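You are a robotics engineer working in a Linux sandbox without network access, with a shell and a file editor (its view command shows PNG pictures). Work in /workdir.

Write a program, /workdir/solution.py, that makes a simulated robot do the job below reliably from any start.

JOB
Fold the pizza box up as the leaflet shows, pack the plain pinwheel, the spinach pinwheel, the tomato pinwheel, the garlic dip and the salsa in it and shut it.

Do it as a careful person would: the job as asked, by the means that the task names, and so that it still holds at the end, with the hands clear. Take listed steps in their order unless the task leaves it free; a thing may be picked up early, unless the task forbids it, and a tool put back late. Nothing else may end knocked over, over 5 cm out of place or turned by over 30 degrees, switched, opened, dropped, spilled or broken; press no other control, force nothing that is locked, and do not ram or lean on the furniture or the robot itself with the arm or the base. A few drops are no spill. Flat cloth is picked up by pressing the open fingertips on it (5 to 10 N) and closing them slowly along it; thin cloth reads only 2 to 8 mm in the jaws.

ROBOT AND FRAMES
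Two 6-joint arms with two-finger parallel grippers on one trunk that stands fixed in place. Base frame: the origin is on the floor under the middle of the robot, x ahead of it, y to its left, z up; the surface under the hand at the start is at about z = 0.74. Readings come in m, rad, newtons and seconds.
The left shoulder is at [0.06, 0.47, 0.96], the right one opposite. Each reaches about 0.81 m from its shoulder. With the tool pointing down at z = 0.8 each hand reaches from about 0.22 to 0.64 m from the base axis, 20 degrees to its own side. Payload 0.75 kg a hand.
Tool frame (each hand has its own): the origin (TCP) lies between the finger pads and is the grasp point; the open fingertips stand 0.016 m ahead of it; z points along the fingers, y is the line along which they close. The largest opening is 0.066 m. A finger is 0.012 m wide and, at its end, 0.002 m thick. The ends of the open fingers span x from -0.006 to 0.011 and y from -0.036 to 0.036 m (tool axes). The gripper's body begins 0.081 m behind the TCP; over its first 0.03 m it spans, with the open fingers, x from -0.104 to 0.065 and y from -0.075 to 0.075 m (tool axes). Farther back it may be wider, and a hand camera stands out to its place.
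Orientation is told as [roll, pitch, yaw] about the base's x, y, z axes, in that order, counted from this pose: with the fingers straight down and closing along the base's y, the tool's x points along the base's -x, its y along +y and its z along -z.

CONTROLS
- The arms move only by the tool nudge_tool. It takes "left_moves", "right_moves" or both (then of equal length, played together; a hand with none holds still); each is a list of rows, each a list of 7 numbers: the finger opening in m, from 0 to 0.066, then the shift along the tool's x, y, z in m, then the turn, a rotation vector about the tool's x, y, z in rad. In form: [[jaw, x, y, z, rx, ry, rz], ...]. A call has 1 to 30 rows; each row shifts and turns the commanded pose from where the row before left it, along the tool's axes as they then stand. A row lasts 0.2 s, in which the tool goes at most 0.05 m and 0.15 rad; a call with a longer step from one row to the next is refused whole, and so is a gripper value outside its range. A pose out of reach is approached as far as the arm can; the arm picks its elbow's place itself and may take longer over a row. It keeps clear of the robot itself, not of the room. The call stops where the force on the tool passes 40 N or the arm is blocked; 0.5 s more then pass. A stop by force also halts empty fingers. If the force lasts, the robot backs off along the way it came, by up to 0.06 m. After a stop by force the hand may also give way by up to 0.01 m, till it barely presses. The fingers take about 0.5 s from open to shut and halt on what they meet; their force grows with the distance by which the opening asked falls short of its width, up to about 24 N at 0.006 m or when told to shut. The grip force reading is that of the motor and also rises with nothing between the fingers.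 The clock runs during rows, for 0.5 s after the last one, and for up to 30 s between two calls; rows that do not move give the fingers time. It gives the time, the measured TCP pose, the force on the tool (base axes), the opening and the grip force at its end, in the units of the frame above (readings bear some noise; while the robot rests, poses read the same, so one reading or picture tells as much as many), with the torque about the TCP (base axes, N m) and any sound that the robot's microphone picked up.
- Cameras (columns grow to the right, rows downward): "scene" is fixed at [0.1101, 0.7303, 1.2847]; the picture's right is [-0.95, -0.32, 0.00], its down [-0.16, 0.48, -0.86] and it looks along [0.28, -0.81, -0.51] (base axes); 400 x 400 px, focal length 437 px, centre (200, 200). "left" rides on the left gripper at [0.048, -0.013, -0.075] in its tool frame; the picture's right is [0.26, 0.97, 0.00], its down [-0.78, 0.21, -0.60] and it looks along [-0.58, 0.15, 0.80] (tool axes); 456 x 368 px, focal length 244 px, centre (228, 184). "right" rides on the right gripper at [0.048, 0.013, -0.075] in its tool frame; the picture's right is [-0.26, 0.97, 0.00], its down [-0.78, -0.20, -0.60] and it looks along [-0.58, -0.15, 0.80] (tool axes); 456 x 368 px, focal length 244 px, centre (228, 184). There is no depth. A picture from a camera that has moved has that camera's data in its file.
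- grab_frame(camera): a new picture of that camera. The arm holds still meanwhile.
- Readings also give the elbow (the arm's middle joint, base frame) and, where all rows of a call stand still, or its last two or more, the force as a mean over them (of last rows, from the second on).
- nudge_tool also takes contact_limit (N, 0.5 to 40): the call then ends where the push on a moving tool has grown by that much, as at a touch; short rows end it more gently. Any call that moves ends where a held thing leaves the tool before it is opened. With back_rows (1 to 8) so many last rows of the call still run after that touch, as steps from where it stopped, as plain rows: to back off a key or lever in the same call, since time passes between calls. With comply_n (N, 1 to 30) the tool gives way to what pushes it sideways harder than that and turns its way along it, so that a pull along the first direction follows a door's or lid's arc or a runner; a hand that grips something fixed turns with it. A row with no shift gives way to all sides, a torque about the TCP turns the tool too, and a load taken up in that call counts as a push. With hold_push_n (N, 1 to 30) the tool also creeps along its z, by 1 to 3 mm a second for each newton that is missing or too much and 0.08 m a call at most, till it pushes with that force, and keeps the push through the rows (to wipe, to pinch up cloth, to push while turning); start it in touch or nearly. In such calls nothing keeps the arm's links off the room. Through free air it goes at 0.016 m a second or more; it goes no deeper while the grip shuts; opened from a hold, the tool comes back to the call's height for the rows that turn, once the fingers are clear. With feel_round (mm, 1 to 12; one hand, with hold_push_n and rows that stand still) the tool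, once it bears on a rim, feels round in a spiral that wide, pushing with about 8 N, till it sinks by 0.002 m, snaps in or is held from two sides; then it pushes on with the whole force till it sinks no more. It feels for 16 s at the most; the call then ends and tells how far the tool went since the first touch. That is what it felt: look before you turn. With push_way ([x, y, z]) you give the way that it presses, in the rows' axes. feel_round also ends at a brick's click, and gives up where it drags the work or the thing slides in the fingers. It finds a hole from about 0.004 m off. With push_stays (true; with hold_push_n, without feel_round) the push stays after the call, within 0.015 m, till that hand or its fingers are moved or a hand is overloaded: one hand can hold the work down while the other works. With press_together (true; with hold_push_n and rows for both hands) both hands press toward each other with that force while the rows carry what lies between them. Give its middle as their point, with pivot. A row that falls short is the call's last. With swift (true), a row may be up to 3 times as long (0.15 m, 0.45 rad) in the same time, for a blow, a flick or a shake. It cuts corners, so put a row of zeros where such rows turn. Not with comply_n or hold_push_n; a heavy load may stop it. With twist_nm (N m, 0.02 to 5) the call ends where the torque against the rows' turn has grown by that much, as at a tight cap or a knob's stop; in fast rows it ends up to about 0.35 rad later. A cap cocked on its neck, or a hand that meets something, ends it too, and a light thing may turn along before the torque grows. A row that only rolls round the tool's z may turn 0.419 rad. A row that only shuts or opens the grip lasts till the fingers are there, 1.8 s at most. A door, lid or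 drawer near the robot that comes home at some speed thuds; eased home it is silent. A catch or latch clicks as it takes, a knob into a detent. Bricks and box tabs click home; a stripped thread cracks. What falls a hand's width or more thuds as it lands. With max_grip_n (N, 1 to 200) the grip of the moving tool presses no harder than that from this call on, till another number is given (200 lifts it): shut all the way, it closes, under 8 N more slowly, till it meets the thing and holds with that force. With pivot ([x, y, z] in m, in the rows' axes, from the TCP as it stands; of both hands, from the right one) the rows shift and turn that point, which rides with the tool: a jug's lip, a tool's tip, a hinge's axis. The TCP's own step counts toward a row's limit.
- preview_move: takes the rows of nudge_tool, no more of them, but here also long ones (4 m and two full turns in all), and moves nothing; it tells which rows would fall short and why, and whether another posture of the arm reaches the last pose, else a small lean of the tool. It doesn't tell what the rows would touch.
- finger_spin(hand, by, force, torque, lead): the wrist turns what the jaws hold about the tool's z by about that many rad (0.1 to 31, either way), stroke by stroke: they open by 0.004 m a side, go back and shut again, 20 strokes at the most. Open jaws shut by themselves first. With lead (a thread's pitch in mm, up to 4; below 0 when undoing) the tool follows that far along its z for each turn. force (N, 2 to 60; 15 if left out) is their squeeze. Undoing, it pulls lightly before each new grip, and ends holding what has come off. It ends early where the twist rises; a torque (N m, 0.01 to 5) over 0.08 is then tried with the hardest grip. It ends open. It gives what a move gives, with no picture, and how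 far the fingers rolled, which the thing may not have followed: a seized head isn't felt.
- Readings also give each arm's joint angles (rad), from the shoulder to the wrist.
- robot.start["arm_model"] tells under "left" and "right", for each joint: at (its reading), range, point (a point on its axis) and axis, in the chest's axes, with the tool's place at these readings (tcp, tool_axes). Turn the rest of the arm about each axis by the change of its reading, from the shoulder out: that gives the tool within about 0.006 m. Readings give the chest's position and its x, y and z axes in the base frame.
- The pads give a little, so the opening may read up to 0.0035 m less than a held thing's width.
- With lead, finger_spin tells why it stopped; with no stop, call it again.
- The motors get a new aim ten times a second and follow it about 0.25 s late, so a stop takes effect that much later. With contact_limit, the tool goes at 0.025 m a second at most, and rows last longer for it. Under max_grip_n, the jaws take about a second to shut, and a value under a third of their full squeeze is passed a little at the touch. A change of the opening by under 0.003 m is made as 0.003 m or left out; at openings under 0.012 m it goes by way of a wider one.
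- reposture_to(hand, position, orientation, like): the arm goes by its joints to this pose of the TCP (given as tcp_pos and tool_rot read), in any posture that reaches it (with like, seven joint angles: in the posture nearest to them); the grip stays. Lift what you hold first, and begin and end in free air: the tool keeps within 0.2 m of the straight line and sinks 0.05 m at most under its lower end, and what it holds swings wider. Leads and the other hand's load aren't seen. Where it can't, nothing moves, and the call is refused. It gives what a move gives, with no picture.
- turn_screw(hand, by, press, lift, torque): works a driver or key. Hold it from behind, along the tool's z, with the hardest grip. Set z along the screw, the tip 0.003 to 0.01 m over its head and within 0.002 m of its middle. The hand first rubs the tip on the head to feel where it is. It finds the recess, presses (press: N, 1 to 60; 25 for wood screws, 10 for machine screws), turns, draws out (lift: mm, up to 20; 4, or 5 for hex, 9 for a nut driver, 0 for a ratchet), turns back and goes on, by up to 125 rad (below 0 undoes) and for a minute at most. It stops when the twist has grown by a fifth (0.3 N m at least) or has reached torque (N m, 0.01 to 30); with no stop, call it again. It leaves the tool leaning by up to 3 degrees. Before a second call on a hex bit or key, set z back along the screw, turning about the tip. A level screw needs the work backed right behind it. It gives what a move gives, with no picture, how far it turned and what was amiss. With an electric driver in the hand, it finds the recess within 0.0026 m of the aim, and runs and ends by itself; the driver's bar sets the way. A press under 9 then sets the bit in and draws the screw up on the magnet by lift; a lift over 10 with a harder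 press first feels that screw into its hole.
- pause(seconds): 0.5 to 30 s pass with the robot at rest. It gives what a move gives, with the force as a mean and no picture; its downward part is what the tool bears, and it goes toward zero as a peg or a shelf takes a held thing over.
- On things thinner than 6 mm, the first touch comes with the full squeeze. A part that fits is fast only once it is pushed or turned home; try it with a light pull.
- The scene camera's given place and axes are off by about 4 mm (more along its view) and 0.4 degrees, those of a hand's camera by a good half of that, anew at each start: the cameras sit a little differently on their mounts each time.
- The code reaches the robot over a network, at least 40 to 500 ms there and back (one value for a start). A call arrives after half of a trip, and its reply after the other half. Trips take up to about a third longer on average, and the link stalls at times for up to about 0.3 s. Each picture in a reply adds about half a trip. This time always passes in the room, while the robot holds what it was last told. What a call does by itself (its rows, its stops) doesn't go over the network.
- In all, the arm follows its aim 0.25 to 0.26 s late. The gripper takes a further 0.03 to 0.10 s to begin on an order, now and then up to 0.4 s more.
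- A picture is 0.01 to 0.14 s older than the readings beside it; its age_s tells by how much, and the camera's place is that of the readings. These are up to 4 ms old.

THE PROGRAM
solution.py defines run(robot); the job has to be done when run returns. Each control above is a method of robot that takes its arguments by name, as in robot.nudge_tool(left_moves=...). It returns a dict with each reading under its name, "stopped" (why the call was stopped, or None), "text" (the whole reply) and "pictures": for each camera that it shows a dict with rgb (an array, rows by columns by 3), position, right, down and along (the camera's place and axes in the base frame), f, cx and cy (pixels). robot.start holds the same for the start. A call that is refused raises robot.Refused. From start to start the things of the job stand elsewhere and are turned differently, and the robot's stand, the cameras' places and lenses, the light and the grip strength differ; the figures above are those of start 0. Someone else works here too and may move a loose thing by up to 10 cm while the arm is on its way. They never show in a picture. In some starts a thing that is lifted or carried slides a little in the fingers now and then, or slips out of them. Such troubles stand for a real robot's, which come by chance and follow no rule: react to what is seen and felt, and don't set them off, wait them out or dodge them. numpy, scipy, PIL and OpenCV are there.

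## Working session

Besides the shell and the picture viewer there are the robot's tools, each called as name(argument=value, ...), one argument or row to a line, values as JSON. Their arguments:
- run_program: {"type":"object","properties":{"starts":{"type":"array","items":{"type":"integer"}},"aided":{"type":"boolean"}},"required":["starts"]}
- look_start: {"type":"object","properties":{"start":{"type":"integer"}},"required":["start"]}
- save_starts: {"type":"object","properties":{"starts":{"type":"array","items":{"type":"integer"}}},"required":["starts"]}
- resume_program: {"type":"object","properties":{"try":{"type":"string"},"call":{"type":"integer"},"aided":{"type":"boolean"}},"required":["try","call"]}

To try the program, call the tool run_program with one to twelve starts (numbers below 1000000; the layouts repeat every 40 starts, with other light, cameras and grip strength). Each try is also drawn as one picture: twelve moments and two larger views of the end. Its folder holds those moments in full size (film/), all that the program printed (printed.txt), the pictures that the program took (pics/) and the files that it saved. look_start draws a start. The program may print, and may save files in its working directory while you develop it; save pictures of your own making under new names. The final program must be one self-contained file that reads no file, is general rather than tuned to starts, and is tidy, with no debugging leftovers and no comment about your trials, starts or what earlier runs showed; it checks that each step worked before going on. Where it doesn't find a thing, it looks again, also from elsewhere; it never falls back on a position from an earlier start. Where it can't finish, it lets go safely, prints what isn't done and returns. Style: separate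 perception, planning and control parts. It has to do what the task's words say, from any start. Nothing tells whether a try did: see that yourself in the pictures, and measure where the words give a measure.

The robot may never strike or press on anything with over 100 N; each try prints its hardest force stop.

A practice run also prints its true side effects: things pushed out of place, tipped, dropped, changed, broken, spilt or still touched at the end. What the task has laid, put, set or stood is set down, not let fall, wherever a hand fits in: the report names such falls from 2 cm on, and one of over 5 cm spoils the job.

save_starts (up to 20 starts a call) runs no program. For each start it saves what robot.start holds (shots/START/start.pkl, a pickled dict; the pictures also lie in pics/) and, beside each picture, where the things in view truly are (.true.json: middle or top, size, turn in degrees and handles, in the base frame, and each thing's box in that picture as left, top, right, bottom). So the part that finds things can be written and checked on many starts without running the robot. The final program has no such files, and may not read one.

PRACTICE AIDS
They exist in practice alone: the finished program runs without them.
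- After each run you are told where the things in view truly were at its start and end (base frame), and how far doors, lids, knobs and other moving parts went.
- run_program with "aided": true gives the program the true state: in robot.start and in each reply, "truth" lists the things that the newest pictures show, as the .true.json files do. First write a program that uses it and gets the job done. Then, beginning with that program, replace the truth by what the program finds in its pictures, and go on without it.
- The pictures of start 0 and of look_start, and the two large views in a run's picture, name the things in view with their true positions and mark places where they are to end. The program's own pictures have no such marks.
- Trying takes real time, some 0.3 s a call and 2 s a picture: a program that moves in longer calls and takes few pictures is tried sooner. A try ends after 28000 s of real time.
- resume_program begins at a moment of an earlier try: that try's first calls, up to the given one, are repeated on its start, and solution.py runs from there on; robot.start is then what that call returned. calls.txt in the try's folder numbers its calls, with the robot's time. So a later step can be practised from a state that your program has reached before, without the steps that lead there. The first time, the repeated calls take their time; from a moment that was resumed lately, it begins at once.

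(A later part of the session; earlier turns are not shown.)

```bash
cd /workdir && cat src/d_arm.py src/e_work.py
```

```text
# ======================================================================================
# CONTROL
# ======================================================================================

STIFFNESS = np.array([43, 265, 227, 10.4, 37, 10.4])     # of the joints' servos, N m per rad
ROW_SHIFT, ROW_TURN, ROWS = 0.049, 0.148, 30


def servo_lag(hand, q):
    """How far the joints come to rest off their command: by their load, and either way by friction."""
    load = gravity_torques(hand, q)
    sag = np.array([-0.6, 0, 0, 1, 1.3, -1.3]) + load * [0, 3.2, 3, 16, 12, 0]
    friction = np.array([6, 3, 8.5, 3, 3, 6]) + np.abs(load) * [0, 1.6, 0, 0, 0, 0]
    return sag * 1e-3, friction * 1e-3


class Arm:
    """Moves one hand along true poses, making up for the servos' lag and the readings' errors."""

    def __init__(self, robot, hand, tracker):
        self.robot, self.hand, self.tracker, self.clicks = robot, hand, tracker, 0
        self._read(robot.start)
        self._start_afresh()
        self.jaw, self.loaded, self.partner = min(OPEN, self.width), False, None

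    def _read(self, reply):
        self.reply = reply
        rough = np.delete(reply[self.hand + "_joint angles"], 2)
        fine = arm_joints(self.hand, read_pose(reply, self.hand), rough)
        self.q = fine if fine is not None and np.abs(fine - rough).max() < 0.004 else rough
        self.width = reply[self.hand + "_width"] / MM
        self.squeeze = reply[self.hand + "_gripper_force"]

    def _call(self, control, **arguments):
        try:
            self._read(getattr(self.robot, control)(**arguments))
        except self.robot.Refused as refusal:
            if control == "nudge_tool":
                self._start_afresh()
            raise Trouble(f"the {self.hand} arm refused: {refusal}") from refusal
        self.clicks += str(self.reply.get("heard")).count("click")

    def _start_afresh(self):
        self.aim_q, self.heading, self.push = self.q, np.zeros(6), FREE
        self.trim, self.anchored = np.zeros(6), False
        self.command = arm_chain(self.hand, self.q - servo_lag(self.hand, self.q)[0])[0] @ TIP_TO_TCP

    def _carry_on(self, reply):
        """A stop of the other hand has reset this one's command too, so it takes up its push again."""
        q, jaw, push = self.aim_q, self.jaw, self.push * (0.75 if f"({self.hand} hand)" in reply["stopped"] else 1)
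        self._read(reply)
        self._start_afresh()
        for _ in range(3 if push.any() else 0):
            self._call("nudge_tool", **{self.hand + "_moves": self._rows_to(q, jaw, push)})
            if not self.reply["stopped"]:
                break
            self.partner._read(self.reply)
            self.partner._start_afresh()
            self._start_afresh()

    @property
    def pose(self):
        return self.tracker.hand_pose(self.hand, self.q)

    @property
    def aim(self):
        return self.tracker.hand_pose(self.hand, self.aim_q)

    def _rows_to(self, q, jaw, push):
        self.heading = np.clip(self.heading + (q - self.aim_q) / 0.001, -1, 1)
        self.aim_q, self.jaw, self.push = q, jaw, push
        T, axes, points = arm_chain(self.hand, q)
        sag, friction = servo_lag(self.hand, q)
        torques = np.cross(axes, T[:3, 3] - points) @ push[0] + axes @ np.cross(T[:3, 1], push[1]) * MM
        lead = torques / STIFFNESS + friction * self.heading - sag + self.trim
        target = arm_chain(self.hand, q + lead)[0] @ TIP_TO_TCP
        whole = inverse(self.command) @ target
        count = np.ceil(max(np.linalg.norm(whole[:3, 3]) / ROW_SHIFT,
                            np.linalg.norm(rotation_vector(whole)) / ROW_TURN, 1e-9))
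        rows = []
        for left in range(int(count), 0, -1):
            step = blend(np.eye(4), inverse(self.command) @ target, 1 / left)
            rows.append([float(v) for v in (np.clip(jaw, 0, OPEN) * MM, *step[:3, 3], *rotation_vector(step))])
            self.command = self.command @ step
        self.command = target
        return rows

    def _play(self, marks, **options):
        """Goes through marks of (joints, jaw, push); True if it got to the last one."""
        done, rows, stops = 0, [], 0
        while done < len(marks) or rows:
            while done < len(marks) and len(rows) < ROWS:
                rows += [(done, row) for row in self._rows_to(*marks[done])]
                done += 1
            batch, rows = rows[:ROWS], rows[ROWS:]
            self._call("nudge_tool", **{self.hand + "_moves": [row for _, row in batch]}, **options)
            why = self.reply["stopped"]
            if why or any("out of reach" in key for key in self.reply):
                self._start_afresh()
                if why:
                    self.partner._carry_on(self.reply)
                row, stops = re.search(r"row (\d+)", why or ""), stops + 1
                if not row or stops > 12 or "left the tool" not in why and f"({self.partner.hand} hand)" not in why:
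                    return False
                done, rows = batch[min(int(row[1]), len(batch)) - 1][0], []
        return True

    def follow(self, way, pace=1.0, **options):
        """Goes straight from each step's pose to the next; `pace` 1 is 0.1 m or 25 degrees a second."""
        marks, start = [(self.aim_q, self.jaw, self.push)], self.aim
        for step in way:
            q, jaw, push = marks[-1]
            whole = inverse(start) @ step.pose
            length = max(np.linalg.norm(whole[:3, 3]) / 0.02, np.linalg.norm(rotation_vector(whole)) / 0.087)
            for k in steps(0, 1, pace / max(length, 1e-6)):
                q = self.tracker.joints_for(self.hand, blend(start, step.pose, k), q)
                if q is None:
                    raise Trouble(f"the {self.hand} hand cannot reach")
                marks.append((q, jaw if step.jaw is None else jaw + k * (step.jaw - jaw),
                              push + k * (step.push - push)))
            start = step.pose
        return self._play(marks[1:], **options)

    def move(self, target=None, jaw=None, push=FREE, **options):
        return self.follow([Step(self.aim if target is None else target, jaw, push)], **options)

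    def swing(self, postures, jaw=None):
        """Goes through free air by the joints, from each posture to the next."""
        marks, start = [], self.aim_q
        self.trim = np.zeros(6)
        for posture in postures:
            travel = np.abs(posture - start) @ [0.5, 0.5, 0.4, 0.2, 0.2, 0]
            for k in steps(0, 1, min(0.045 / max(travel, 1e-6), 0.11 / max(np.abs(posture - start).max(), 1e-6))):
                marks.append((start + k * (posture - start), self.jaw if jaw is None else jaw, FREE))
            start = posture
        arrived = self._play(marks)
        self.anchored &= np.linalg.norm((self.pose - self.aim)[:3, 3]) < 0.012
        self.anchor()
        return arrived

    def anchor(self):
        """In free air, gives the robot an absolute command, from which the rows can then be counted."""
        if self.anchored:
            return
        with suppress(Trouble):
            self._call("reposture_to", hand=self.hand, position=self.command[:3, 3].tolist(),
                       orientation=Rotation.from_matrix((self.command @ DOWN)[:3, :3]).as_euler("xyz").tolist(),
                       like=list(self.reply[self.hand + "_joint angles"]))
            self.anchored = True

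    def settle(self, within=1.0):
        """In free air, coaxes the joints to their aims till the hand is that many millimetres off at most."""
        for _ in range(4):
            off = inverse(self.aim) @ self.pose
            if np.linalg.norm(off[:3, 3]) < within * MM and np.linalg.norm(rotation_vector(off)) < within * 0.008:
                return
            short = self.aim_q - self.q
            behind = np.abs(short) > 0.0008
            self.trim += np.where(behind & (short * self.heading > 0.5 * np.abs(short)), 0.8 * short, 0)
            self.heading = np.where(behind, np.sign(short), self.heading)
            self._play([(self.aim_q, self.jaw, FREE)])

    def insist(self, way, most):
        """Goes step by step, and adds the push that it takes to get to each, up to `most` newtons.
        Tells how far it has fallen short of the last one, in millimetres."""
        extra = short = np.zeros(3)
        for step in way:
            if not self.follow([step._replace(push=step.push + pushing(extra))]):
                raise Trouble(f"the {self.hand} hand was stopped")
            T, axes, points = arm_chain(self.hand, self.q)
            levers, short = np.cross(axes, T[:3, 3] - points), (self.aim - self.pose)[:3, 3]
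            extra = extra + 0.6 * np.linalg.solve(levers.T @ (levers / STIFFNESS[:, None]), short)
            extra *= min(1, most / np.linalg.norm(extra))
        return short / MM

    def relent(self):
        """Takes out of a push what the joints' friction adds to its reading, which would bring on a force stop."""
        meant = np.linalg.norm(self.push[0])
        excess = np.linalg.norm(self.reply[self.hand + "_force"]) - meant - 7
        if meant and excess > 1:
            self.move(push=self.push * max(0.5, 1 - excess / meant))

    def grip(self, force=200, jaw=0.0):
        return self.move(jaw=jaw, push=self.push, max_grip_n=force)

    def wait(self, seconds):
        self._call("pause", seconds=seconds)

    def sight(self):
        rgb = self.robot.grab_frame(camera=self.hand)["pictures"][self.hand]["rgb"]
        return self.tracker.sight(self.hand, self.q, self.heading, self.width, rgb, self.loaded)


class Workplace:
    """Both arms with what is known about the room: goes to places and looks at things."""

    def __init__(self, robot):
        self.tracker = Tracker(robot.start)
        self.arms = {hand: Arm(robot, hand, self.tracker) for hand in SIGN}
        self.left, self.right = self.arms["left"], self.arms["right"]
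        self.left.partner, self.right.partner = self.right, self.left
        self.room = Room(self.tracker, self.arms)
        self.tray, self.view, self.alarms, self.goods = None, None, {}, {}

    @property
    def box(self):
        return self.tracker.box

    @property
    def clicks(self):
        return self.left.clicks + self.right.clicks

    def go(self, arm, goal, jaw=OPEN):
        """Through free air to a pose or a posture."""
        q = goal if np.ndim(goal) == 1 else self.tracker.joints_for(arm.hand, goal)
        if q is None:
            raise Trouble(f"the {arm.hand} hand cannot reach")
        arm.anchor()
        jaw = 0 if arm.loaded else jaw
        if not arm.swing(self.room.route(arm.hand, q, max(jaw, arm.width)), jaw):
            raise Trouble(f"the {arm.hand} arm was stopped on its way")

    def park(self, arm):
        rest = pose(position=(0.29, -0.52 * SIGN[arm.hand], 1.06)) @ DOWN
        if np.linalg.norm((arm.pose - rest)[:3, 3]) > 0.03:
            self.go(arm, rest)

    def look(self, arm, search=0.0):
        sight = arm.sight()
        verdict = self.tracker.correct(sight, search)
        self.view = self.tracker.camera(arm.hand, arm.q, arm.heading), sight.picture
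        return verdict

    def look_at(self, arm, target, distances, like=DOWN, spread=30):
        """Takes the nearest of some viewpoints of a place."""
        views = self.room.viewpoints(arm.hand, np.asarray(target), like, distances, spread, 8)
        views = views or self.room.viewpoints(arm.hand, np.asarray(target), like, (0.15, 0.55), 80, 4)
        if not views:
            raise Trouble(f"the {arm.hand} hand finds nowhere to look from")
        self.go(arm, min(views, key=lambda q: travel(q, arm.q)))

    def find_box(self, arm, within=0.13):
        """Looks for the box from high up, wherever it has got to."""
        for attempt in range(6):
            self.look_at(arm, apply(self.box.floor, (0, self.room.random.uniform(-0.08, 0.05), 0)), (0.34, 0.46),
                         spread=20 + 10 * attempt)
            if self.look(arm, within) == FITS and self.tracker.last.matched > 300:
                return
        raise Trouble("the box is not to be seen")

    def study(self, arm, spots, measures, within, distances=(0.14, 0.3), tries=4, decide=False):
        """Looks at some spots, given as hand poses, till the doubt about some measures is small; to `decide`,
        also till the estimate has no rival. Tells whether the box has been seen to be as estimated."""
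        tracker, seen = self.tracker, False

        def drawback(q):
            telling = np.log(tracker.contrast(arm.hand, q) + 200) if decide and tracker.rival else 0
            return np.log(tracker.doubt(measures, arm.hand, q) + within / 2) + 0.25 * travel(q, arm.q) - telling / 2

        for attempt in range(tries):
            views = [q for T in spots for q in self.room.viewpoints(
                arm.hand, T[:3, 3], T, distances, 45 + 10 * attempt, 40 // len(spots))]
            if not views:
                distances = (distances[0], distances[1] + 0.1)
                continue
            self.go(arm, min(views, key=drawback))
            verdict = self.look(arm)
            if verdict == DIFFERS and self.look(arm, 0.05) != FITS:
                self.find_box(arm)
            seen |= verdict != UNCLEAR
            if verdict == FITS and tracker.doubt(measures) < within and not (decide and tracker.rival):
                break
        return seen

    def check(self, arm, creases):
        """Looks how far some creases are bent."""
        creases = list({**dict.fromkeys(creases), **self.tracker.rival})
        places = [apply(self.box.frame(name), PANELS[name].outline.mean(0)) for name in creases]
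        spots = [leaning(arm.hand, place, 15) @ turn(Z, roll) for place in places for roll in (-70, 0, 70)]
        if not self.study(arm, spots, self.tracker.bends(creases), 1.5, tries=5, decide=True):
            raise Trouble("the box is not clearly seen")
        self.tracker.rival = {}

    def box_is_elsewhere(self, arm):
        """Looks whether the box has left its place. An alarm that has just proved false is not raised again."""
        last = self.alarms.pop(arm.hand, None)
        if self.look(arm) != DIFFERS or last is not None and np.linalg.norm(last - self.box.floor[:3, 3]) < 0.008:
            return False
        self.alarms[arm.hand] = self.box.floor[:3, 3]
        self.tracker.expect(slip=30)
        return True

    def in_box(self, place, edge=72):
        return np.abs(apply(inverse(self.box.floor), place)[:2]).max() < edge * MM

    def _ground(self, place):
        if self.in_box(place, 97):
            return TABLE + CARD * MM
        return TABLE + TRAY_FLOOR * MM * (np.abs(apply(inverse(self.tray), place) / MM) < TRAY / 2)[:2].all()

    def spot(self, middle, within):
        """Notes where the left camera shows goods round a place, and returns their names."""
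        self.look(self.left)
        camera, picture = self.view
        found = name_discs(find_discs(camera, picture, middle, within), self.goods)
        for name, disc in found.items():
            self.goods[name] = camera.on_level(camera.pixels(disc.top), self._ground(disc.top) + HEIGHT * MM) - Z * HEIGHT * MM
        self.room.things["goods"] = [disc_block(foot, 10) for foot in self.goods.values()]
        return list(found)

    def seek(self, name, first):
        """Looks for one of the goods: at a likely place, then at the tray, the box and all round them."""
        tray, box = self.tray[:3, 3], self.box.floor[:3, 3]
        for attempt, place in enumerate([first, first, tray, box] + [tray, (tray + box) / 2, box] * 3):
            place = place + self.room.random.normal(0, 0.008 * attempt, 3) * [1, 1, 0]
            self.look_at(self.left, place, (0.22, 0.34), leaning("left", place, 5), 25 + 3 * attempt)
            if name in self.spot(place, 0.2):
                return
        self.goods.pop(name, None)
        raise Trouble(f"the {name} is not to be seen")

    def survey(self):
        """Finds the blank and what stands round it, and learns the errors of both arms on the blank's outline."""
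        right, left = self.right, self.left
        for arm in (right, left):
            arm.anchor()
        self.park(left)
        self.find_box(right, 0.2)
        self.room.things["unseen"] = [block(np.eye(4), (500, -900, 740), (900, 900, 1010), 0),
                                      block(np.eye(4), (150, 0, 740), (900, 900, 870), 0)]
        self._learn_arm(right, [(u, v) for u in (-120, 120) for v in (-260, -120, 100)], 3)
        leaflet = self._find(right, find_leaflet, (0.66, -0.2, 0.84), turn(Y, -50) @ DOWN, "leaflet")
        self.room.things["leaflet"] = [block(leaflet, -LEAFLET / 2 * [0, 1, 0], LEAFLET * [0, 0.5, 1] + [150, 0, 0], 14)]
        self.tracker.lookalikes += faces(leaflet, -LEAFLET / 2 * [0, 1, 0], LEAFLET * [0, 0.5, 1])
        self.room.things["unseen"] = [block(np.eye(4), (150, 0, 740), (900, 900, 870), 0)]
        self._learn_arm(right, [(u, v) for u in (-120, 120) for v in (-260, -120, 100)], 4)
        self.park(right)
        self._learn_arm(left, [(u, 150) for u in (-100, 0, 100)], 3, (0.28, 0.42))
        self.find_tray((0.44, 0.2, TABLE))
        self.look_at(left, (0.43, 0.42, TABLE), (0.36, 0.46))
        self.look(left)
        clutter = [(np.eye(4), (*spots.min(0) / MM, 740), (*spots.max(0) / MM, 855)) for spots in find_clutter(*self.view)]
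        self.room.things["clutter"] = [block(frame, low - 50 * Z, high, 10) for frame, low, high in clutter]
        for thing in clutter + [(self.tray, -TRAY / 2 * [0.85, 0.8, 0], TRAY / 2 * [0.85, 0.8, 4])]:
            self.tracker.lookalikes += faces(*thing)
        del self.room.things["unseen"]
        self._learn_arm(left, [(u, 150) for u in (-100, 0, 100)], 4)

    def find_tray(self, near):
        self.tray = self._find(self.left, find_tray, near, DOWN, "tray")
        self.room.things["tray"] = tray_blocks(self.tray)

    def _learn_arm(self, arm, places, looks, distances=(0.14, 0.36)):
        spots = [leaning(arm.hand, apply(self.box.floor, np.array([u, v, 0]) * MM), 30) @ turn(X, lean) @ turn(Z, roll)
                 for (u, v), (lean, roll) in zip(itertools.cycle(places), itertools.product((-25, 25), (-100, 0, 100)))]
        misses = np.concatenate([self.tracker.misses(arm.hand, T, "floor") for T in spots])
        joints = np.degrees(np.eye(len(FIRST_SPREAD))[PART[arm.hand, "joints"]])
        self.study(arm, spots, np.r_[misses, joints], 0, distances, looks)

    def _find(self, arm, finder, where, like, name):
        views = []
        for attempt in range(6):
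            self.look_at(arm, where + self.room.random.normal(0, 0.02 * attempt, 3) * [1, 1, 0], (0.34, 0.48), like)
            self.look(arm)
            views.append(self.view)
            found = finder(views[-3:]) if len(views) > 1 else None
            if found is not None:
                return found
        raise Trouble(f"the {name} is not to be seen")
```

```bash
cd /workdir && cat dev/ed.py && cat dev/h5.py && cat dev/sim.py | head -80 && cat dev/mk.py
```

```text
def _p(path): return '/workdir/'+(path if '/' in path else f'src/{path}.py')
def sub(path,old,new):
    path=_p(path); s=open(path).read(); assert s.count(old)==1,(path,old[:60],s.count(old)); open(path,'w').write(s.replace(old,new))
def cut(path,start,end,new=''):
    path=_p(path); s=open(path).read(); assert s.count(start)==1,(path,start,s.count(start)); i=s.index(start); j=s.index(end,i+len(start)) if end else len(s); open(path,'w').write(s[:i]+new+s[j:])
def add(path,new): open(_p(path),'a').write(new)
def run(robot):
    W=begin(robot,Job); QUIET[0]=True; TALK[0]=False; LIMIT[0]=SPY.t+2600
    stages=[('s',W.survey),('a',W.raise_sides),('b',partial(W.turn_ears_in,'front')),('c',W.roll_front_wall),('d',partial(W.turn_ears_in,'back')),
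            ('e',W.raise_lid_flaps),('f',W.raise_back_wall),('g',W.pack),('h',W.shut)]
    if 'e' in getattr(W,'done',''): W.bends_owed=dict.fromkeys(WINGS,0)
    try:
        for name,f in stages:
            if name in getattr(W,'done',''): continue
            ONLY[:]=[] if name in 'sabc' else ["FBE","NBE","BW","L","FWi","NWi","FL"]
            f(); snap(); W.done=getattr(W,'done','')+name; print(SPY.n,'DONE',name,'t=%.0f'%SPY.t,describe(truth()),goods(W) if name in 'gh' else ''); checkpoint(name,W)
        W.clear_hands(); snap(); print('END',describe(truth()))
    except (Trouble,Enough) as t: print('TROUBLE',repr(t))
    finally: savelog()
# offline walk through the job with ideal execution: sim.py layout [seed]
exec(open('/workdir/dev/lib.py').read())
LEAF=pickle.load(open('/workdir/tmp/leaf.pkl','rb'))
class Sim(Job):
    clicks=0
    def __init__(s,k,seed=0):
        st=startof(k); tr=s.tracker=Tracker(st); L=LEAF[k]; t=L[1]; b=t['pizza box']; s.rng=np.random.default_rng(seed); s.seed=seed
        tr.state[:3]=*b['centre'][:2],np.radians((b['yaw']+360)%360-180)
        room=s.room=Room(tr,{}); del room.things['unseen']
        room.things['leaflet']=[block(on_table(*L[0])@LEAFLET_LEAN,-LEAFLET/2*[0,1,0],LEAFLET*[0,.5,1]+[150,0,0],14)]
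        y=t['black serving tray']; s.tray=on_table(*y['centre'][:2],np.radians(y['yaw']+(90 if y['size'][0]<y['size'][1] else 0))); s.t=t
        room.things['tray']=tray_blocks(s.tray); s.out=[]; s.right=s.left=None; s.bends_owed=dict.fromkeys(WINGS,3); s.lid_pressed=False
    def check(s,*a): s.tracker.rival={}
    def act(s,action,tag):
        sp,o,h=s.room.choose(action,s.box)
        if sp<TOO_TIGHT: s.out.append('!'+tag); raise Trouble('no room '+tag)
        p=o(s.box); r=p.result
        if tag=='mv': s.out.append(place(r.floor)+('%.0f'%sp if sp<8 else ''))
        elif sp<8: s.out.append('%s:%.0f'%(tag,sp))
        j=s.rng.normal(0,1,3)*[.004,.005,.025]*(3 if 'front ear' in tag else 1)*bool(s.seed)
        s.tracker.expect(r.placed(pose(position=(*j[:2],0))@r.floor@pose(spin(Z*j[2]))))
    def lift(s,n): s.act(lifting(n),'lift '+n); s.tracker.expect(s.box.bent({n:s.box.angles[n]+3}))
    def squeeze(s,n): s.act(squeezing(n),'sq')
    def handle(s,a,creases,*r):
        s.act(a,'mv' if not creases else list(creases)[0])
        if creases and 'side' in list(creases)[0] and s.box.angles[list(creases)[0]]>70: s.tracker.expect(s.box.bent({list(creases)[0]:83,list(creases)[1]:-2}))
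    def shove(s,a): s.out.append('drag'); s.act(a,'mv')
    def tip_forward(s): s.act(tipping_forward(),'tip')
    def roll(s): s.act(rolling_over(),'roll'); s.clicks=2
    def push_lid(s): s.act(pushing_lid(),'push')
    def push_lid_shut(s): s.act(pushing_lid(True),'shut'); return True
    def bend_wing(s,w,held=True): s.act(overbending_wing(w,held),w); return True
    def press(s,*a): s.act(a[0],'press'); return 0
    def pack(s): s.achieve(lambda: not s.make_room(s._packing_needs(), PACKING_PLACE), ["back wall"], 5, "make room for packing")
def one(a):
    global print
    k,seed=a; W=Sim(k,seed); t=time.time(); print=lambda *a:0; W.out.append(place(W.box.floor))
    try:
        for n,f in zip('abcdefgh',[W.raise_sides,partial(W.turn_ears_in,'front'),W.roll_front_wall,partial(W.turn_ears_in,'back'),W.raise_lid_flaps,W.raise_back_wall,W.pack,W.shut]):
            W.out.append(n.upper()); f()
    except Trouble as e: W.out.append('FAIL')
    return '%d/%d %s %.0fs'%(k,seed,' '.join(W.out),time.time()-t)
if __name__=='__main__':
    import multiprocessing as mp
    ks=[int(k) for k in sys.argv[1].split(',')] if sys.argv[1]!='all' else range(20)
    with mp.Pool() as P:
        for l in P.imap(one,[(k,int(s)) for k in ks for s in sys.argv[2:] or [0]]): print(l,flush=True)
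import sys,glob,base64,pickle,py_compile
# mk.py exp.py [run checkpoint]
src=''.join(open(f).read() for f in sorted(glob.glob('/workdir/src/*.py')))
res=''
if len(sys.argv)>2:
    d=glob.glob(f'/workdir/runs/{int(sys.argv[2].split("_")[0]):03d}_start{sys.argv[2].split("_")[1] if "_" in sys.argv[2] else "*"}')[0]
    b=open(f'{d}/cp_{sys.argv[3]}.pkl','rb').read()
    if len(sys.argv)>4:
        st=pickle.loads(b); n=st['n']=int(sys.argv[4]); L=[l for l in pickle.load(open(d+'/log.pkl','rb')) if 'x' in l and l['n']>n][0]
        st['tracker'].update(state=L['x'],covariance=L['P'],rival={}); st['arms']={h:{} for h in st['arms']}; st['true']=('Box',L['floor'],L['angles']); b=pickle.dumps(st)
    res=base64.b64encode(b).decode(); print('resume',d.split('/')[-1],pickle.loads(b)['n'])
open('/workdir/solution.py','w').write(src+open('/workdir/dev/harness.py').read()+f'RESUME="{res}"\n'+''.join(open('/workdir/dev/'+f+'.py').read() for f in sys.argv[1].split('+')))
py_compile.compile('/workdir/solution.py',doraise=True)
```

```bash
cd /workdir && cat src/b_see.py
```

```text
# ======================================================================================
# PERCEPTION
# ======================================================================================

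class Camera:
    """A pinhole camera. Its pose has x to the picture's right, y down and z along the view."""
    NEAR = 0.02

    def __init__(self, place, lens):
        self.place, self.to_local = place, inverse(place)
        self.focal, self.centre, self.shape = lens

    def pixels(self, points):
        local = apply(self.to_local, points)
        return local[..., :2] / np.maximum(local[..., 2:], self.NEAR) * self.focal + self.centre

    def depth(self, points):
        return apply(self.to_local, points)[..., 2]

    def on_level(self, pixels, z):
        """Where the rays through these pixels meet a level plane."""
        pixels = np.asarray(pixels, float)
        rays = np.concatenate([(pixels - self.centre) / self.focal, np.ones_like(pixels[..., :1])], -1)
        rays = rays @ self.place[:3, :3].T
        return self.place[:3, 3] + rays * (z - self.place[2, 3]) / np.minimum(rays[..., 2:], -1e-3)

    def gradients(self, points, normals):
        """How far each point's image moves along its normal, for a shift of the point."""
        local = apply(self.to_local, points)
        along = -(normals * local[:, :2]).sum(1) / local[:, 2]
        return np.c_[normals, along] * (self.focal / local[:, 2:]) @ self.place[:3, :3].T

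    def draw(self, polygons, zoom=1):
        """The part of the picture that these flat polygons cover."""
        mask = np.zeros(np.multiply(self.shape, zoom), np.uint8)
        for corners in polygons:
            ahead, kept = self.depth(corners) - self.NEAR, []
            if ahead.min() < 0:
                for a, b, da, db in zip(corners, np.roll(corners, -1, 0), ahead, np.roll(ahead, -1)):
                    kept += [a] * int(da >= 0) + ([a + (b - a) * da / (da - db)] if da * db < 0 else [])
                corners = np.array(kept)
            if len(corners):
                cv2.fillPoly(mask, [np.rint(((self.pixels(corners) + 0.5) * zoom - 0.5) * 8).astype(np.int32)], 1, shift=3)
        return mask


def sample(image, pixels, outside=0.0):
    flat = np.asarray(pixels, np.float32).reshape(-1, 2)
    padded = np.resize(flat, (len(flat) // 1024 + 1, 1024, 2)) if len(flat) else np.zeros((1, 1, 2), np.float32)
    values = cv2.remap(image, padded, None, cv2.INTER_LINEAR, borderMode=cv2.BORDER_CONSTANT, borderValue=outside)
    return values.reshape(-1, *image.shape[2:])[:len(flat)].reshape(np.shape(pixels)[:-1] + image.shape[2:])


def grown(mask, pixels):
    disc = cv2.getStructuringElement(cv2.MORPH_ELLIPSE, (2 * abs(pixels) + 1,) * 2)
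    return (cv2.dilate if pixels > 0 else cv2.erode)(mask.astype(np.uint8), disc) > 0


def white_balance(rgb):
    """Gains that make the table grey, taken from the coolest of the bright, nearly grey pixels."""
    colour = cv2.GaussianBlur(rgb.astype(np.float32), (0, 0), 2).reshape(-1, 3) + 1
    warmth = np.log(colour[:, 0] / colour[:, 2])
    bright = (colour.min(1) > 90) & (colour.max(1) < 250) & (np.abs(warmth + 0.05) < 0.27)
    if bright.sum() < 500:
        return np.ones(3, np.float32)
    grey = np.median(colour[bright & (warmth < np.percentile(warmth[bright], 15) + 0.08)], axis=0)
    return (grey.mean() / grey).astype(np.float32)


def finger_hulls(width):
    """Points in the hand's frame that enclose each finger as its camera sees it."""
    points = np.array([[8.2, 0, 0], [-1.3, 0, 0], [8.2, 2.9, 0], [-1.3, 2.9, 0], [14, 14.7, -28], [14, 2.8, -28],
                       [-27, 7, -70], [-27, 40, -70], [18, 7, -70], [18, 26, -42], [18, 60, -52]], float)
    return [(points + [0, width / 2, 0]) * [1, s, 1] * MM for s in (1, -1)]


def finger_edges(width):
    """Points on the fingers' outlines, with the outline's direction and a direction into the finger."""
    y, rows = width / 2 + 0.07, []
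    for s in (1, -1):
        for start, way, inward, marks in (((8.2, y, 0), (-1, 0, 0), (0, 0.3, -1), (2.5, 4.7, 7)),
                                          ((-1.3, y, 0), (-0.363, 0.101, -1), (1, 1, 0), range(4, 45, 8)),
                                          ((8.2, y + 2.9, 0), (0.208, 0.42, -1), (0, -1, -0.3), range(4, 28, 6))):
            rows += [np.array([np.add(start, np.multiply(way, k)), way, inward]) * [1, s, 1] * MM for k in marks]
    return np.moveaxis(np.array(rows), 1, 0)


class Picture:
    """A hand camera's picture, sorted into card, pale ground and the rest."""

    def __init__(self, rgb, white, hidden, plain):
        raw = cv2.GaussianBlur(rgb.astype(np.float32), (0, 0), 1.0)
        self.colour = raw * white
        red, green, blue = np.moveaxis(cv2.GaussianBlur(self.colour, (0, 0), 1.0) + 6, 2, 0)
        warmth, glare = np.log(red / blue), raw[..., 2] > 243
        self.light = self.colour.mean(2)
        self.tan = np.where(glare, 0, self.colour[..., 0] - self.colour[..., 2]).astype(np.float32)
        self.open, self.plain = ~hidden, plain
        least = np.interp(self.light, [25, 35, 55, 75, 110, 150], [0.7, 0.45, 0.38, 0.3, 0.24, 0.2])
        self.card = (self.open & ~glare & (warmth > least)
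                     & (np.abs(np.log(green / np.sqrt(red * blue)) - 0.04) < 0.11))
        self.pale = self.open & (glare | (warmth < 0.13)) & (self.light > 75)
        bright = np.percentile(self.light[self.open], 85)
        self.dark = self.open & ~self.card & (self.light < 0.5 * bright)
        self.light_ground = self.open & (self.card | (self.light > 0.58 * bright))
        self._card = self.card.astype(np.float32)
        self._ground = (self.open & ~self.card).astype(np.float32)

    def card_edges(self, pixels, normals, reach):
        """How far along each normal the card ends; nan where no end is within reach."""
        line = pixels[:, None] + np.arange(-reach - 4, reach + 5)[:, None] * normals[:, None]
        tan = sample(self.tan, line)
        ends = (sample(self._card, line[:, :-6]) > 0.5) & (sample(self._ground, line[:, 6:]) > 0.5)
        return self._nearest_step(tan[:, 2:-4] - tan[:, 4:-2], ends, 0.16 * np.abs(tan[:, :-6]) + 2)

    def finger_edges(self, pixels, normals, reach):
        line = pixels[:, None] + np.arange(-reach - 4, reach + 5)[:, None] * normals[:, None]
        light = sample(self.light, line)
        ends = (light[:, :-6] < 0.5 * light[:, 6:]) & (light[:, 6:] > 90)
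        return self._nearest_step(light[:, 4:-2] - light[:, 2:-4], ends, 0.15 * light[:, 6:])

    @staticmethod
    def _nearest_step(fall, allowed, least):
        before, here, after = fall[:, :-2], fall[:, 1:-1], fall[:, 2:]
        peak = (here >= before) & (here > after) & (allowed & (fall > least))[:, 1:-1]
        places = np.arange(here.shape[1]) - here.shape[1] // 2
        places = places + 0.5 * (after - before) / np.maximum(2 * here - before - after, 1e-6)
        best = np.where(peak, np.abs(places), np.inf).argmin(1)
        rows = np.arange(len(best))
        return np.where(peak[rows, best], places[rows, best], np.nan)

    def misfit(self, drawn):
        """The pixels that speak against a drawn box: ground where it is, card on the plain table where it is not."""
        return (self.pale & grown(drawn, -2)) | (self.card & self.plain & ~grown(drawn, 2))


def _rim_marks(outline, spacing=6 * MM):
    marks = []
    for a, b in zip(outline, np.roll(outline, -1, 0)):
        length = np.linalg.norm(b - a)
        count = max(1, int(length / spacing))
        marks += [(a + (b - a) * (k + 0.5) / count, (b - a) / count) for k in range(count)]
    return np.moveaxis(np.array(marks), 1, 0)


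RIMS = {name: _rim_marks(panel.outline) for name, panel in PANELS.items()}
CARRIES = np.array([[crease in lineage(name) for crease in CREASES] for name in PANELS])
Outline = namedtuple("Outline", "points panels pixels normals lengths drawn")


def outline_of(box, camera):
    """The box as a camera would see it: the area that it covers and points along that area's rim."""
    faces, points, ways, panels = [], [], [], []
    for number, (name, frame) in enumerate(box.frames().items()):
        face = frame @ shift(z=np.sign((camera.place[:3, 3] - frame[:3, 3]) @ frame[:3, 2]) * CARD / 2)
        faces.append(apply(face, PANELS[name].outline))
        points.append(apply(face, RIMS[name][0]))
        ways.append(RIMS[name][1] @ face[:3, :3].T)
        panels.append(np.full(len(ways[-1]), number))
    points, ways, panels = map(np.concatenate, (points, ways, panels))
    drawn = cv2.morphologyEx(camera.draw(faces, zoom=2), cv2.MORPH_CLOSE, np.ones((3, 3), np.uint8))
    pixels = camera.pixels(points)
    ways = camera.pixels(points + ways / 2) - camera.pixels(points - ways / 2)
    lengths = np.linalg.norm(ways, axis=1)
    normals = ways[:, ::-1] * [1, -1] / np.maximum(lengths, 1e-6)[:, None]
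    across = pixels[:, None] + np.array([-3.5, -1.4, 1.4, 3.5])[:, None] * normals[:, None]
    side = sample(drawn, across * 2 + 0.5).astype(int) @ [1, 1, -1, -1]
    keep = ((np.abs(side) == 2) & (camera.depth(points) > 2 * camera.NEAR) & (lengths > 0.7)
            & (pixels > 4).all(1) & (pixels < np.subtract(camera.shape[::-1], 5)).all(1))
    return Outline(points[keep], panels[keep], pixels[keep], (normals * np.sign(side)[:, None])[keep],
                   lengths[keep], drawn[::2, ::2] > 0)


def likely_places(views, on, off, xs, ys, yaws):
    """The best few places (score, (x, y, yaw)) on the table for a pattern of points, in views of
    (camera, evidence): the evidence is to be high at the points `on` and low at those `off`."""
    points = np.r_[on, off]
    signs = np.r_[np.full(len(on), 0.5 / len(on)), np.full(len(off), -0.5 / len(off))]
    shifts = np.stack(np.meshgrid(xs, ys, [0]), -1).reshape(-1, 3)
    views = [(camera, cv2.GaussianBlur(evidence.astype(np.float32), (0, 0), 2)) for camera, evidence in views]
    scored, places = [], []
    for yaw in yaws:
        moved = apply(on_table(0, 0, yaw), points) + shifts[:, None]
        scores = sum(sample(evidence, camera.pixels(moved)) @ signs for camera, evidence in views)
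        scored += [(scores[k], (*shifts[k, :2], yaw)) for k in np.argsort(scores)[-12:]]
    for score, place in sorted(scored, reverse=True):
        if all(np.linalg.norm(np.subtract(place, other) * [1, 1, 0.2]) > 0.035 for _, other in places):
            places.append((score, place))
    return places[:6]


def best_place(views, on, off, xs, ys, yaws):
    """The best place of a pattern, sought first on the given grid and then on a finer one."""
    score, place = likely_places(views, on, off, xs, ys, yaws)[0]
    fine = [middle + (grid[1] - grid[0]) * np.linspace(-1.25, 1.25, 11) for middle, grid in zip(place, (xs, ys, yaws))]
    score, place = likely_places(views, on, off, *fine)[0]
    return score, on_table(*place)


def find_leaflet(views):
    """The pose of the leaflet's board, told by its rows of brown drawings; None if it is not seen."""
    drawings = np.array([(0, y, z) for y in (-150, -50, 50, 150) for z in (140, 225)]
                        + [(0, 145, 53), (0, 19, 51), (0, -129, 46)], float)

    def round_drawings(offsets):
        return apply(LEAFLET_LEAN, (drawings[:, None] + offsets).reshape(-1, 3) * MM)

    score, place = best_place([(camera, picture.card.astype(np.float32) - picture.pale) for camera, picture in views],
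                              round_drawings([(0, 0, 0), (0, 16, 0), (0, -16, 0), (0, 0, 9), (0, 0, -9)]),
                              round_drawings([(0, 52, 0), (0, -52, 0), (0, 0, 43), (0, 40, 30), (0, -40, 30)]),
                              np.arange(0.44, 0.9, 0.012), np.arange(-0.55, 0.2, 0.012), np.radians(np.arange(-42, 43, 6)))
    return place @ LEAFLET_LEAN if score > 0.4 else None


def find_tray(views):
    """The pose of the black tray, told by its rim; None if it is not seen."""
    def ring(margin):
        corners = np.array([(1, 1, 0), (-1, 1, 0), (-1, -1, 0), (1, -1, 0)]) * (TRAY / 2 + margin) + [0, 0, 8]
        return _rim_marks(corners * MM, 20 * MM)[0]

    score, place = best_place([(camera, picture.dark.astype(np.float32) - picture.light_ground) for camera, picture in views],
                              ring(-9), ring(11), np.arange(0.25, 0.7, 0.012), np.arange(-0.1, 0.5, 0.012),
                              np.radians(np.arange(-90, 90, 6)))
    return place if score > 0.45 else None


def faces(frame, low, high):
    """The faces of a block between two corners (mm) of a frame."""
    corners = apply(frame, np.array(list(itertools.product(*zip(low, high)))) * MM)
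    return list(corners[[[0, 1, 3, 2], [4, 5, 7, 6], [0, 1, 5, 4], [2, 3, 7, 6], [0, 2, 6, 4], [1, 3, 7, 5]]])


def find_clutter(camera, picture):
    """Outlines on the table of large, strongly coloured things that have no part in the job."""
    red, _, blue = np.moveaxis(picture.colour + 6, 2, 0)
    ground = np.mgrid[0.2:0.8:0.005, 0.1:0.8:0.005, TABLE + 0.03:1].transpose(1, 2, 3, 0)[:, :, 0]
    vivid = sample((picture.open & (red > 2.1 * blue) & (red > 70)).astype(np.float32), camera.pixels(ground)) > 0.5
    count, labels, sizes, _ = cv2.connectedComponentsWithStats(grown(grown(vivid, 1), -2).astype(np.uint8))
    return [ground[labels == k, :2] for k in range(1, count) if sizes[k, cv2.CC_STAT_AREA] > 220]


ROUND = np.array([(np.cos(angle), np.sin(angle), 0) for angle in np.radians(np.arange(0, 360, 12))])
# For each of the goods: its rim's tint (log red/green, log green/blue), the share of that tint
# which glare may leave, and how round it has to look not to be taken for a piece of card.
LOOKS = dict(zip(GOODS, [((0.1, 0.19), 0.8, 0.78), ((0.02, 0.37), 0.8, 0.68), ((0.34, 0.26), 0.8, 0.79),
                         ((-0.42, -0.47), 0.3, 0.7), ((1.1, 0.13), 0.3, 0.7)]))
Disc = namedtuple("Disc", "top roundness tint")


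def roundness(camera, picture, tops):
    """How clearly, from 0 to 1, the picture shows the edge of a disc's top round each of these places.
    Where the disc's side shows, that is in shade and so has to be darker than the top."""
    rims = tops[:, None] + ROUND * RADIUS * MM
    pixels, tone = camera.pixels(rims), np.log(picture.colour + 12).astype(np.float32)
    tone += 2 * (tone - tone.mean(2, keepdims=True))
    along = camera.pixels(rims + np.cross(Z, ROUND) * MM) - pixels
    along /= np.linalg.norm(along, axis=2, keepdims=True) + 1e-9
    outward = along[..., ::-1] * [-1, 1]
    reach, side = (((camera.pixels(rims + way * MM) - pixels) * outward).sum(2) for way in (ROUND * 2, -Z * HEIGHT))

    def change(way):
        way = way * np.maximum(reach, 1.5)[..., None]
        return sample(tone, pixels + way) - sample(tone, pixels - way)

    across, seen = change(outward), sample(grown(picture.open, -2).astype(np.float32), pixels) > 0.9
    edge = np.maximum(np.linalg.norm(across, axis=2) - np.linalg.norm(change(along), axis=2), 0)
    edge[(side > 3) & (across.sum(2) > 0)] = 0
    return (seen * edge / (edge + 0.18)).sum(1) / np.maximum(seen.sum(1), 0.7 * len(ROUND))
< truncated lines 271-374 >
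...p(load / 0.03 + heading, -1, 1)
        return (state[PART[hand, "joints"]] + state[PART[hand, "flex"]] * load + state[PART[hand, "play"]] * side,
                load, side)

    def hand_pose(self, hand, q):
        errors = self._joint_errors(self.state, hand, q, 0)[0]
        return self._base(self.state, hand) @ arm_chain(hand, q + errors)[0]

    def joints_for(self, hand, T, like=None):
        """The joint readings at which the hand truly has this pose; None if it is too far."""
        offsets = self.state[PART[hand, "joints"]]
        true = arm_joints(hand, inverse(self._base(self.state, hand)) @ T, None if like is None else like + offsets)
        if true is None:
            return None
        return true - self._joint_errors(self.state, hand, true - offsets, 0)[0]

    @staticmethod
    def _base(state, hand):
        shoulder = pose(position=SHOULDER[hand])
        return shoulder @ small_pose(state[PART[hand, "base"]]) @ inverse(shoulder)

    def _view(self, state, hand, q, heading=0):
        """The hand's pose, its camera, and how each unknown of the arm moves that camera."""
        errors, load, side = self._joint_errors(state, hand, q, heading)
        T, axes, points = arm_chain(hand, q + errors)
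        T = self._base(state, hand) @ T @ small_pose(state[PART["wobble"]])
        place = T @ self.mount[hand] @ small_pose(state[PART[hand, "mount"]])
        moves = np.zeros((len(state), 6))
        joints = np.c_[np.cross(points, axes), axes]
        for part, twists in (("joints", joints), ("flex", joints * load[:, None]), ("play", joints * side[:, None]),
                             ("base", six_twists(pose(position=SHOULDER[hand]))), ("mount", six_twists(place))):
            moves[PART[hand, part]] = twists
        moves[PART["wobble"]] = six_twists(T)
        return T, Camera(place, self.lens[hand]), moves

    def arm(self, hand, q):
        """The hand's pose and the joints' places, quickly and to a few millimetres."""
        T, _, points = arm_chain(hand, q + self.state[PART[hand, "joints"]])
        base = self.state[PART[hand, "base"]][:3]
        T[:3, 3] += base
        return T, points + base

    def camera(self, hand, q, heading=0):
        return self._view(self.state, hand, q, heading)[1]

    def hidden(self, hand, width, loaded=False):
        """The part of a hand camera's picture that its own fingers cover, and what they carry."""
        camera = Camera(self.mount[hand] @ small_pose(self.state[PART[hand, "mount"]]), self.lens[hand])
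        mask = np.zeros(camera.shape, np.uint8)
        load = [(HELD + 32 * np.r_[ROUND, np.roll(ROUND, 1, 1), np.roll(ROUND, 2, 1)]) * MM] if loaded else []
        for hull in finger_hulls(width) + load:
            cv2.fillConvexPoly(mask, cv2.convexHull(np.rint(camera.pixels(hull)).astype(np.int32)), 1)
        return grown(mask, 5 + int(2500 * np.sqrt(np.diag(self.covariance)[PART[hand, "mount"]][:3].max())))

    @staticmethod
    def bends(creases):
        """How each unknown changes some creases, in degrees."""
        return np.degrees(np.eye(len(FIRST_SPREAD))[PART["creases"]][[CREASES.index(name) for name in creases]])

    def misses(self, hand, T, panel):
        """How each unknown makes a hand in this pose miss its place on a panel, in millimetres."""
        q = self.joints_for(hand, T)
        if q is None:
            return np.zeros((0, len(self.state)))
        moves, carried = self._view(self.state, hand, q)[2], self._box_moves(self.box)
        moves[PART[hand, "mount"]] = moves[PART["wobble"]] = 0
        carried[PART["creases"]] *= CARRIES[list(PANELS).index(panel), :, None]
        moves -= carried
        return (moves[:, :3] + np.cross(moves[:, 3:], T[:3, 3])).T / MM

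    def doubt(self, measures, hand=None, view=None):
        """The standard deviation of some measures, as a root mean square. With `hand` and `view`,
        what will be left of it after a picture taken with those joint angles."""
        covariance = self._with_fresh_wobble()
        if view is not None:
            box, (_, camera, moves) = self.box, self._view(self.state, hand, view)
            outline = outline_of(box, camera)
            slopes, weights = self._slopes(box, camera, moves, outline)
            weights *= 0.5 * (sample(self._free_view(hand), outline.pixels) > 0.5)
            covariance = np.linalg.inv(np.linalg.inv(covariance) + slopes.T @ (slopes * weights[:, None]))
        return np.sqrt(np.trace(measures @ covariance @ measures.T) / max(len(measures), 1))

    def contrast(self, hand, view):
        """How many pixels of a picture taken with those joint angles would tell the estimate from its rival."""
        camera = self.camera(hand, view)
        one, other = (outline_of(box, camera).drawn for box in (self.box, self.box.bent(self.rival)))
        return self._free_view(hand)[grown(one ^ other, -2)].sum()

    def _free_view(self, hand):
        if hand not in self.free_views:
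            self.free_views[hand] = (~self.hidden(hand, OPEN)).astype(np.float32)
        return self.free_views[hand]

    def _with_fresh_wobble(self):
        """The covariance for a new picture, whose own small error of pose has nothing to do with the last one's."""
        wobble, covariance = PART["wobble"], self.covariance.copy()
        self.state[wobble], covariance[wobble], covariance[:, wobble] = 0, 0, 0
        covariance[wobble, wobble] = np.diag(FIRST_SPREAD[wobble] ** 2)
        return covariance

    # ---- what the robot's own doing says

    def expect(self, box=None, slip=0.0, creases=(), or_else=()):
        """Takes over a foreseen box, which may be off by `slip` millimetres and by some degrees in `creases`.
        If the action has failed, some creases will rather have about the angles `or_else`."""
        box, self.rival = box or self.box, {**self.rival, **dict(or_else)}
        self.state[PART["place"]] = *box.floor[:2, 3], np.arctan2(box.floor[1, 0], box.floor[0, 0])
        self.state[PART["creases"]] = np.radians([box.angles[name] for name in CREASES])
        self.covariance += self._slack(slip, 1.8, creases)

    def lock(self, angles):
        """Takes some creases as fixed for good."""
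        self.locked, self.rival, chosen = angles, {}, np.radians(self.bends(angles))
        others = np.eye(len(self.state)) - chosen.T @ chosen
        self.state = others @ self.state + chosen.T @ np.radians(list(angles.values()))
        self.covariance = others @ self.covariance @ others + chosen.T @ chosen * np.radians(0.6) ** 2

    def _slack(self, slip, bent, creases=()):
        """A covariance for the box's place, for some creases, and for all other creases that are bent."""
        angles, spread = self.box.angles, np.zeros(len(self.state))
        spread[PART["place"]] = slip * MM, slip * MM, slip * MM / 0.2
        spread[PART["creases"]] = np.radians([dict(creases).get(name, bent * (abs(angles[name]) > 8)) * (name not in self.locked)
                                              for name in CREASES])
        return np.diag(spread ** 2)

    # ---- what a picture says

    def sight(self, hand, q, heading, width, rgb, loaded=False):
        if hand not in self.white:
            self.white[hand] = white_balance(rgb)
        camera = self.camera(hand, q, heading)
        table = np.array([(0.1, -0.9, TABLE), (0.9, -0.9, TABLE), (0.9, 0.7, TABLE), (0.1, 0.7, TABLE)])
        plain = (camera.draw([table]) > 0) & ~grown(camera.draw(self.lookalikes), 6)
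        return Sight(hand, q, heading, width, Picture(rgb, self.white[hand], self.hidden(hand, width, loaded), plain))

    @staticmethod
    def _box_moves(box):
        """How each unknown of the box moves what hangs on it."""
        moves, hinges = np.zeros((len(FIRST_SPREAD), 6)), np.array(list(box.frames().values())[1:])
        moves[PART["place"]] = np.r_[X, 0, 0, 0], np.r_[Y, 0, 0, 0], twist(Z, box.floor[:3, 3])
        moves[PART["creases"]] = np.c_[np.cross(hinges[:, :3, 1], hinges[:, :3, 3]), -hinges[:, :3, 1]]
        return moves

    def _slopes(self, box, camera, moves, outline):
        """How each unknown moves each point of the outline across it, in pixels, and the points' weights."""
        gradients = camera.gradients(outline.points, outline.normals)
        slopes = np.c_[gradients, np.cross(outline.points, gradients)] @ (self._box_moves(box) - moves).T
        slopes[:, PART["creases"]] *= CARRIES[outline.panels]
        noise = 0.5 ** 2 + (np.linalg.norm(gradients, axis=1) * 0.5 * MM) ** 2
        return slopes, np.minimum(outline.lengths / 25, 1) / noise

    def _finger_terms(self, sight, T, camera, moves, reach):
        points, ways, inward = finger_edges(sight.width)
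        pixels = camera.pixels(apply(T, points))
        normals = (camera.pixels(apply(T, points + ways)) - pixels)[:, ::-1] * [1, -1]
        normals /= np.linalg.norm(normals, axis=1, keepdims=True)
        normals *= -np.sign(((camera.pixels(apply(T, points + inward)) - pixels) * normals).sum(1, keepdims=True))
        gradients = camera.gradients(apply(T, points), normals)
        slopes, mount = np.zeros((len(points), len(moves))), PART[sight.hand, "mount"]
        slopes[:, mount] = -np.c_[gradients, np.cross(apply(T, points), gradients)] @ moves[mount].T
        return slopes, np.full(len(points), 0.3), sight.picture.finger_edges(pixels, normals, min(reach, 14))

    def _fit(self, sight, seed, mean, prior, reaches):
        state, picture = seed.copy(), sight.picture
        for reach in reaches:
            T, camera, moves = self._view(state, sight.hand, sight.q, sight.heading)
            box = self._box(state)
            outline = outline_of(box, camera)
            rim = picture.card_edges(outline.pixels, outline.normals, reach)
            terms = [(*self._slopes(box, camera, moves, outline), rim)]
            if sight.width > 60:
                terms.append(self._finger_terms(sight, T, camera, moves, reach))
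            slopes, weights, gaps = map(np.concatenate, zip(*terms))
            weights = np.where(np.isnan(gaps), 0, weights / (1 + (np.nan_to_num(gaps) / (0.4 * reach)) ** 2) ** 2)
            weights /= max(1, reach / 4) ** 2
            information = prior + slopes.T @ (slopes * weights[:, None])
            state += np.linalg.solve(information, slopes.T @ (weights * np.nan_to_num(gaps)) - prior @ (state - mean))
        clear = sample(grown(picture.open, -4).astype(np.float32), outline.pixels) > 0.5
        matched = outline.lengths[np.abs(np.nan_to_num(rim, nan=9)) < 2].sum()
        misfit = picture.misfit(outline.drawn) & (camera.draw(self._coloured(box, camera)) == 0)
        stray = (misfit & grown(outline.drawn, 14)).sum() / max(outline.lengths[clear].sum(), 50)
        surprise = (state - mean) @ prior @ (state - mean)
        return Fit(state, information, misfit.sum() - 2 * matched + 15 * surprise, matched, stray, surprise)

    def _coloured(self, box, camera):
        """Where the box need not look like card: its slots, the print on its lid, and what may be packed in it."""
        lid = box.frame("lid")
        return (faces(box.floor, (-76, 86, -2), (76, 102, 2))
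                + (faces(lid, (15, -80, 0), (180, 80, 0)) if apply(inverse(lid), camera.place[:3, 3])[2] < 0 else [])
                + (faces(box.floor, (-85, -85, 0), (85, 85, 22)) if self.locked else []))

    def _places(self, sight, within):
        """Likely places of the whole box, up to `within` metres from where it was."""
        frames = self.box.placed(np.eye(4)).frames()
        card = np.concatenate([apply(frames[name], (RIMS[name][0][::4] + 0.3 * PANELS[name].outline.mean(0)) / 1.3)
                               for name in PANELS])
        filled = np.concatenate([apply(frames[name], k * RIMS[name][0] + (1 - k) * PANELS[name].outline.mean(0))
                                 for name in PANELS for k in (0.2, 0.4, 0.6, 0.8, 1)])
        ground = np.mgrid[-0.2:0.2:0.012, -0.44:0.26:0.012, 0:1].reshape(3, -1).T
        gap = np.linalg.norm(ground[:, None, :2] - filled[:, :2], axis=2).min(1)
        x, y, yaw = self.state[PART["place"]]
        offsets = np.arange(-within, within + 1e-6, 0.012)
        evidence = sight.picture.card.astype(np.float32) - sight.picture.pale
        places = likely_places([(self.camera(sight.hand, sight.q), evidence)], card, ground[(gap > 0.014) & (gap < 0.03)],
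                               x + offsets, y + offsets, yaw + np.radians(np.arange(-48, 49, 4)))
        return [place for _, place in places]

    def _best_fit(self, sight, mean, covariance, places):
        prior, coarse = np.linalg.inv(covariance), (40, 26, 16, 10, 7, 5, 4, 3)

        def better(best, seed, reaches):
            return min(best, self._fit(sight, seed, mean, prior, reaches), key=lambda fit: fit.cost)

        best = self._fit(sight, mean, mean, prior, coarse)
        for place in places:
            best = better(best, np.r_[place, mean[3:]], coarse)
        for index in range(PART["creases"].start, PART["creases"].stop):
            spread = np.sqrt(covariance[index, index])
            for sigmas in (-2, -1, 1, 2) if spread > np.radians(4) else ():
                seed = best.state.copy()
                seed[index] = mean[index] + sigmas * spread
                best = better(best, seed, coarse[3:])
        return better(best, best.state, coarse[5:])

    def correct(self, sight, search=0.0):
        """Fits the estimate to a picture, and tells whether the box is seen to be as fitted.
        With `search`, the box may lie that many metres from where it was."""
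        covariance = self._with_fresh_wobble()
        covariance[PART["place"], PART["place"]] += np.diag([search, search, 0.5 * bool(search)]) ** 2
        places = self._places(sight, search) if search else []
        means = [(self.state, covariance)]
        if self.rival:
            chosen = np.radians(self.bends(self.rival))
            change = np.radians(list(self.rival.values())) - chosen @ self.state
            means.append((self.state + chosen.T @ change,
                          covariance + chosen.T * np.clip(0.35 * np.abs(change), 0.2, 0.35) ** 2 @ chosen))
        for slack in (0, self._slack(8, 7)):
            best, *others = sorted((self._best_fit(sight, mean, spread + slack, places) for mean, spread in means),
                                   key=lambda fit: fit.cost)
            self.last = best
            if best.stray < 1.5 and best.surprise < 45:
                break
        else:
            return DIFFERS
        if best.matched < 120:
            return UNCLEAR
        undecided = [self._box(other.state).angles for other in others
                     if other.cost < best.cost + 250 and np.abs(other.state - best.state).max() > 0.15]
        self.state, self.covariance = best.state, np.linalg.inv(best.information)
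        self.rival = {name: angles[name] for angles in undecided for name in self.rival}
        return FITS
```

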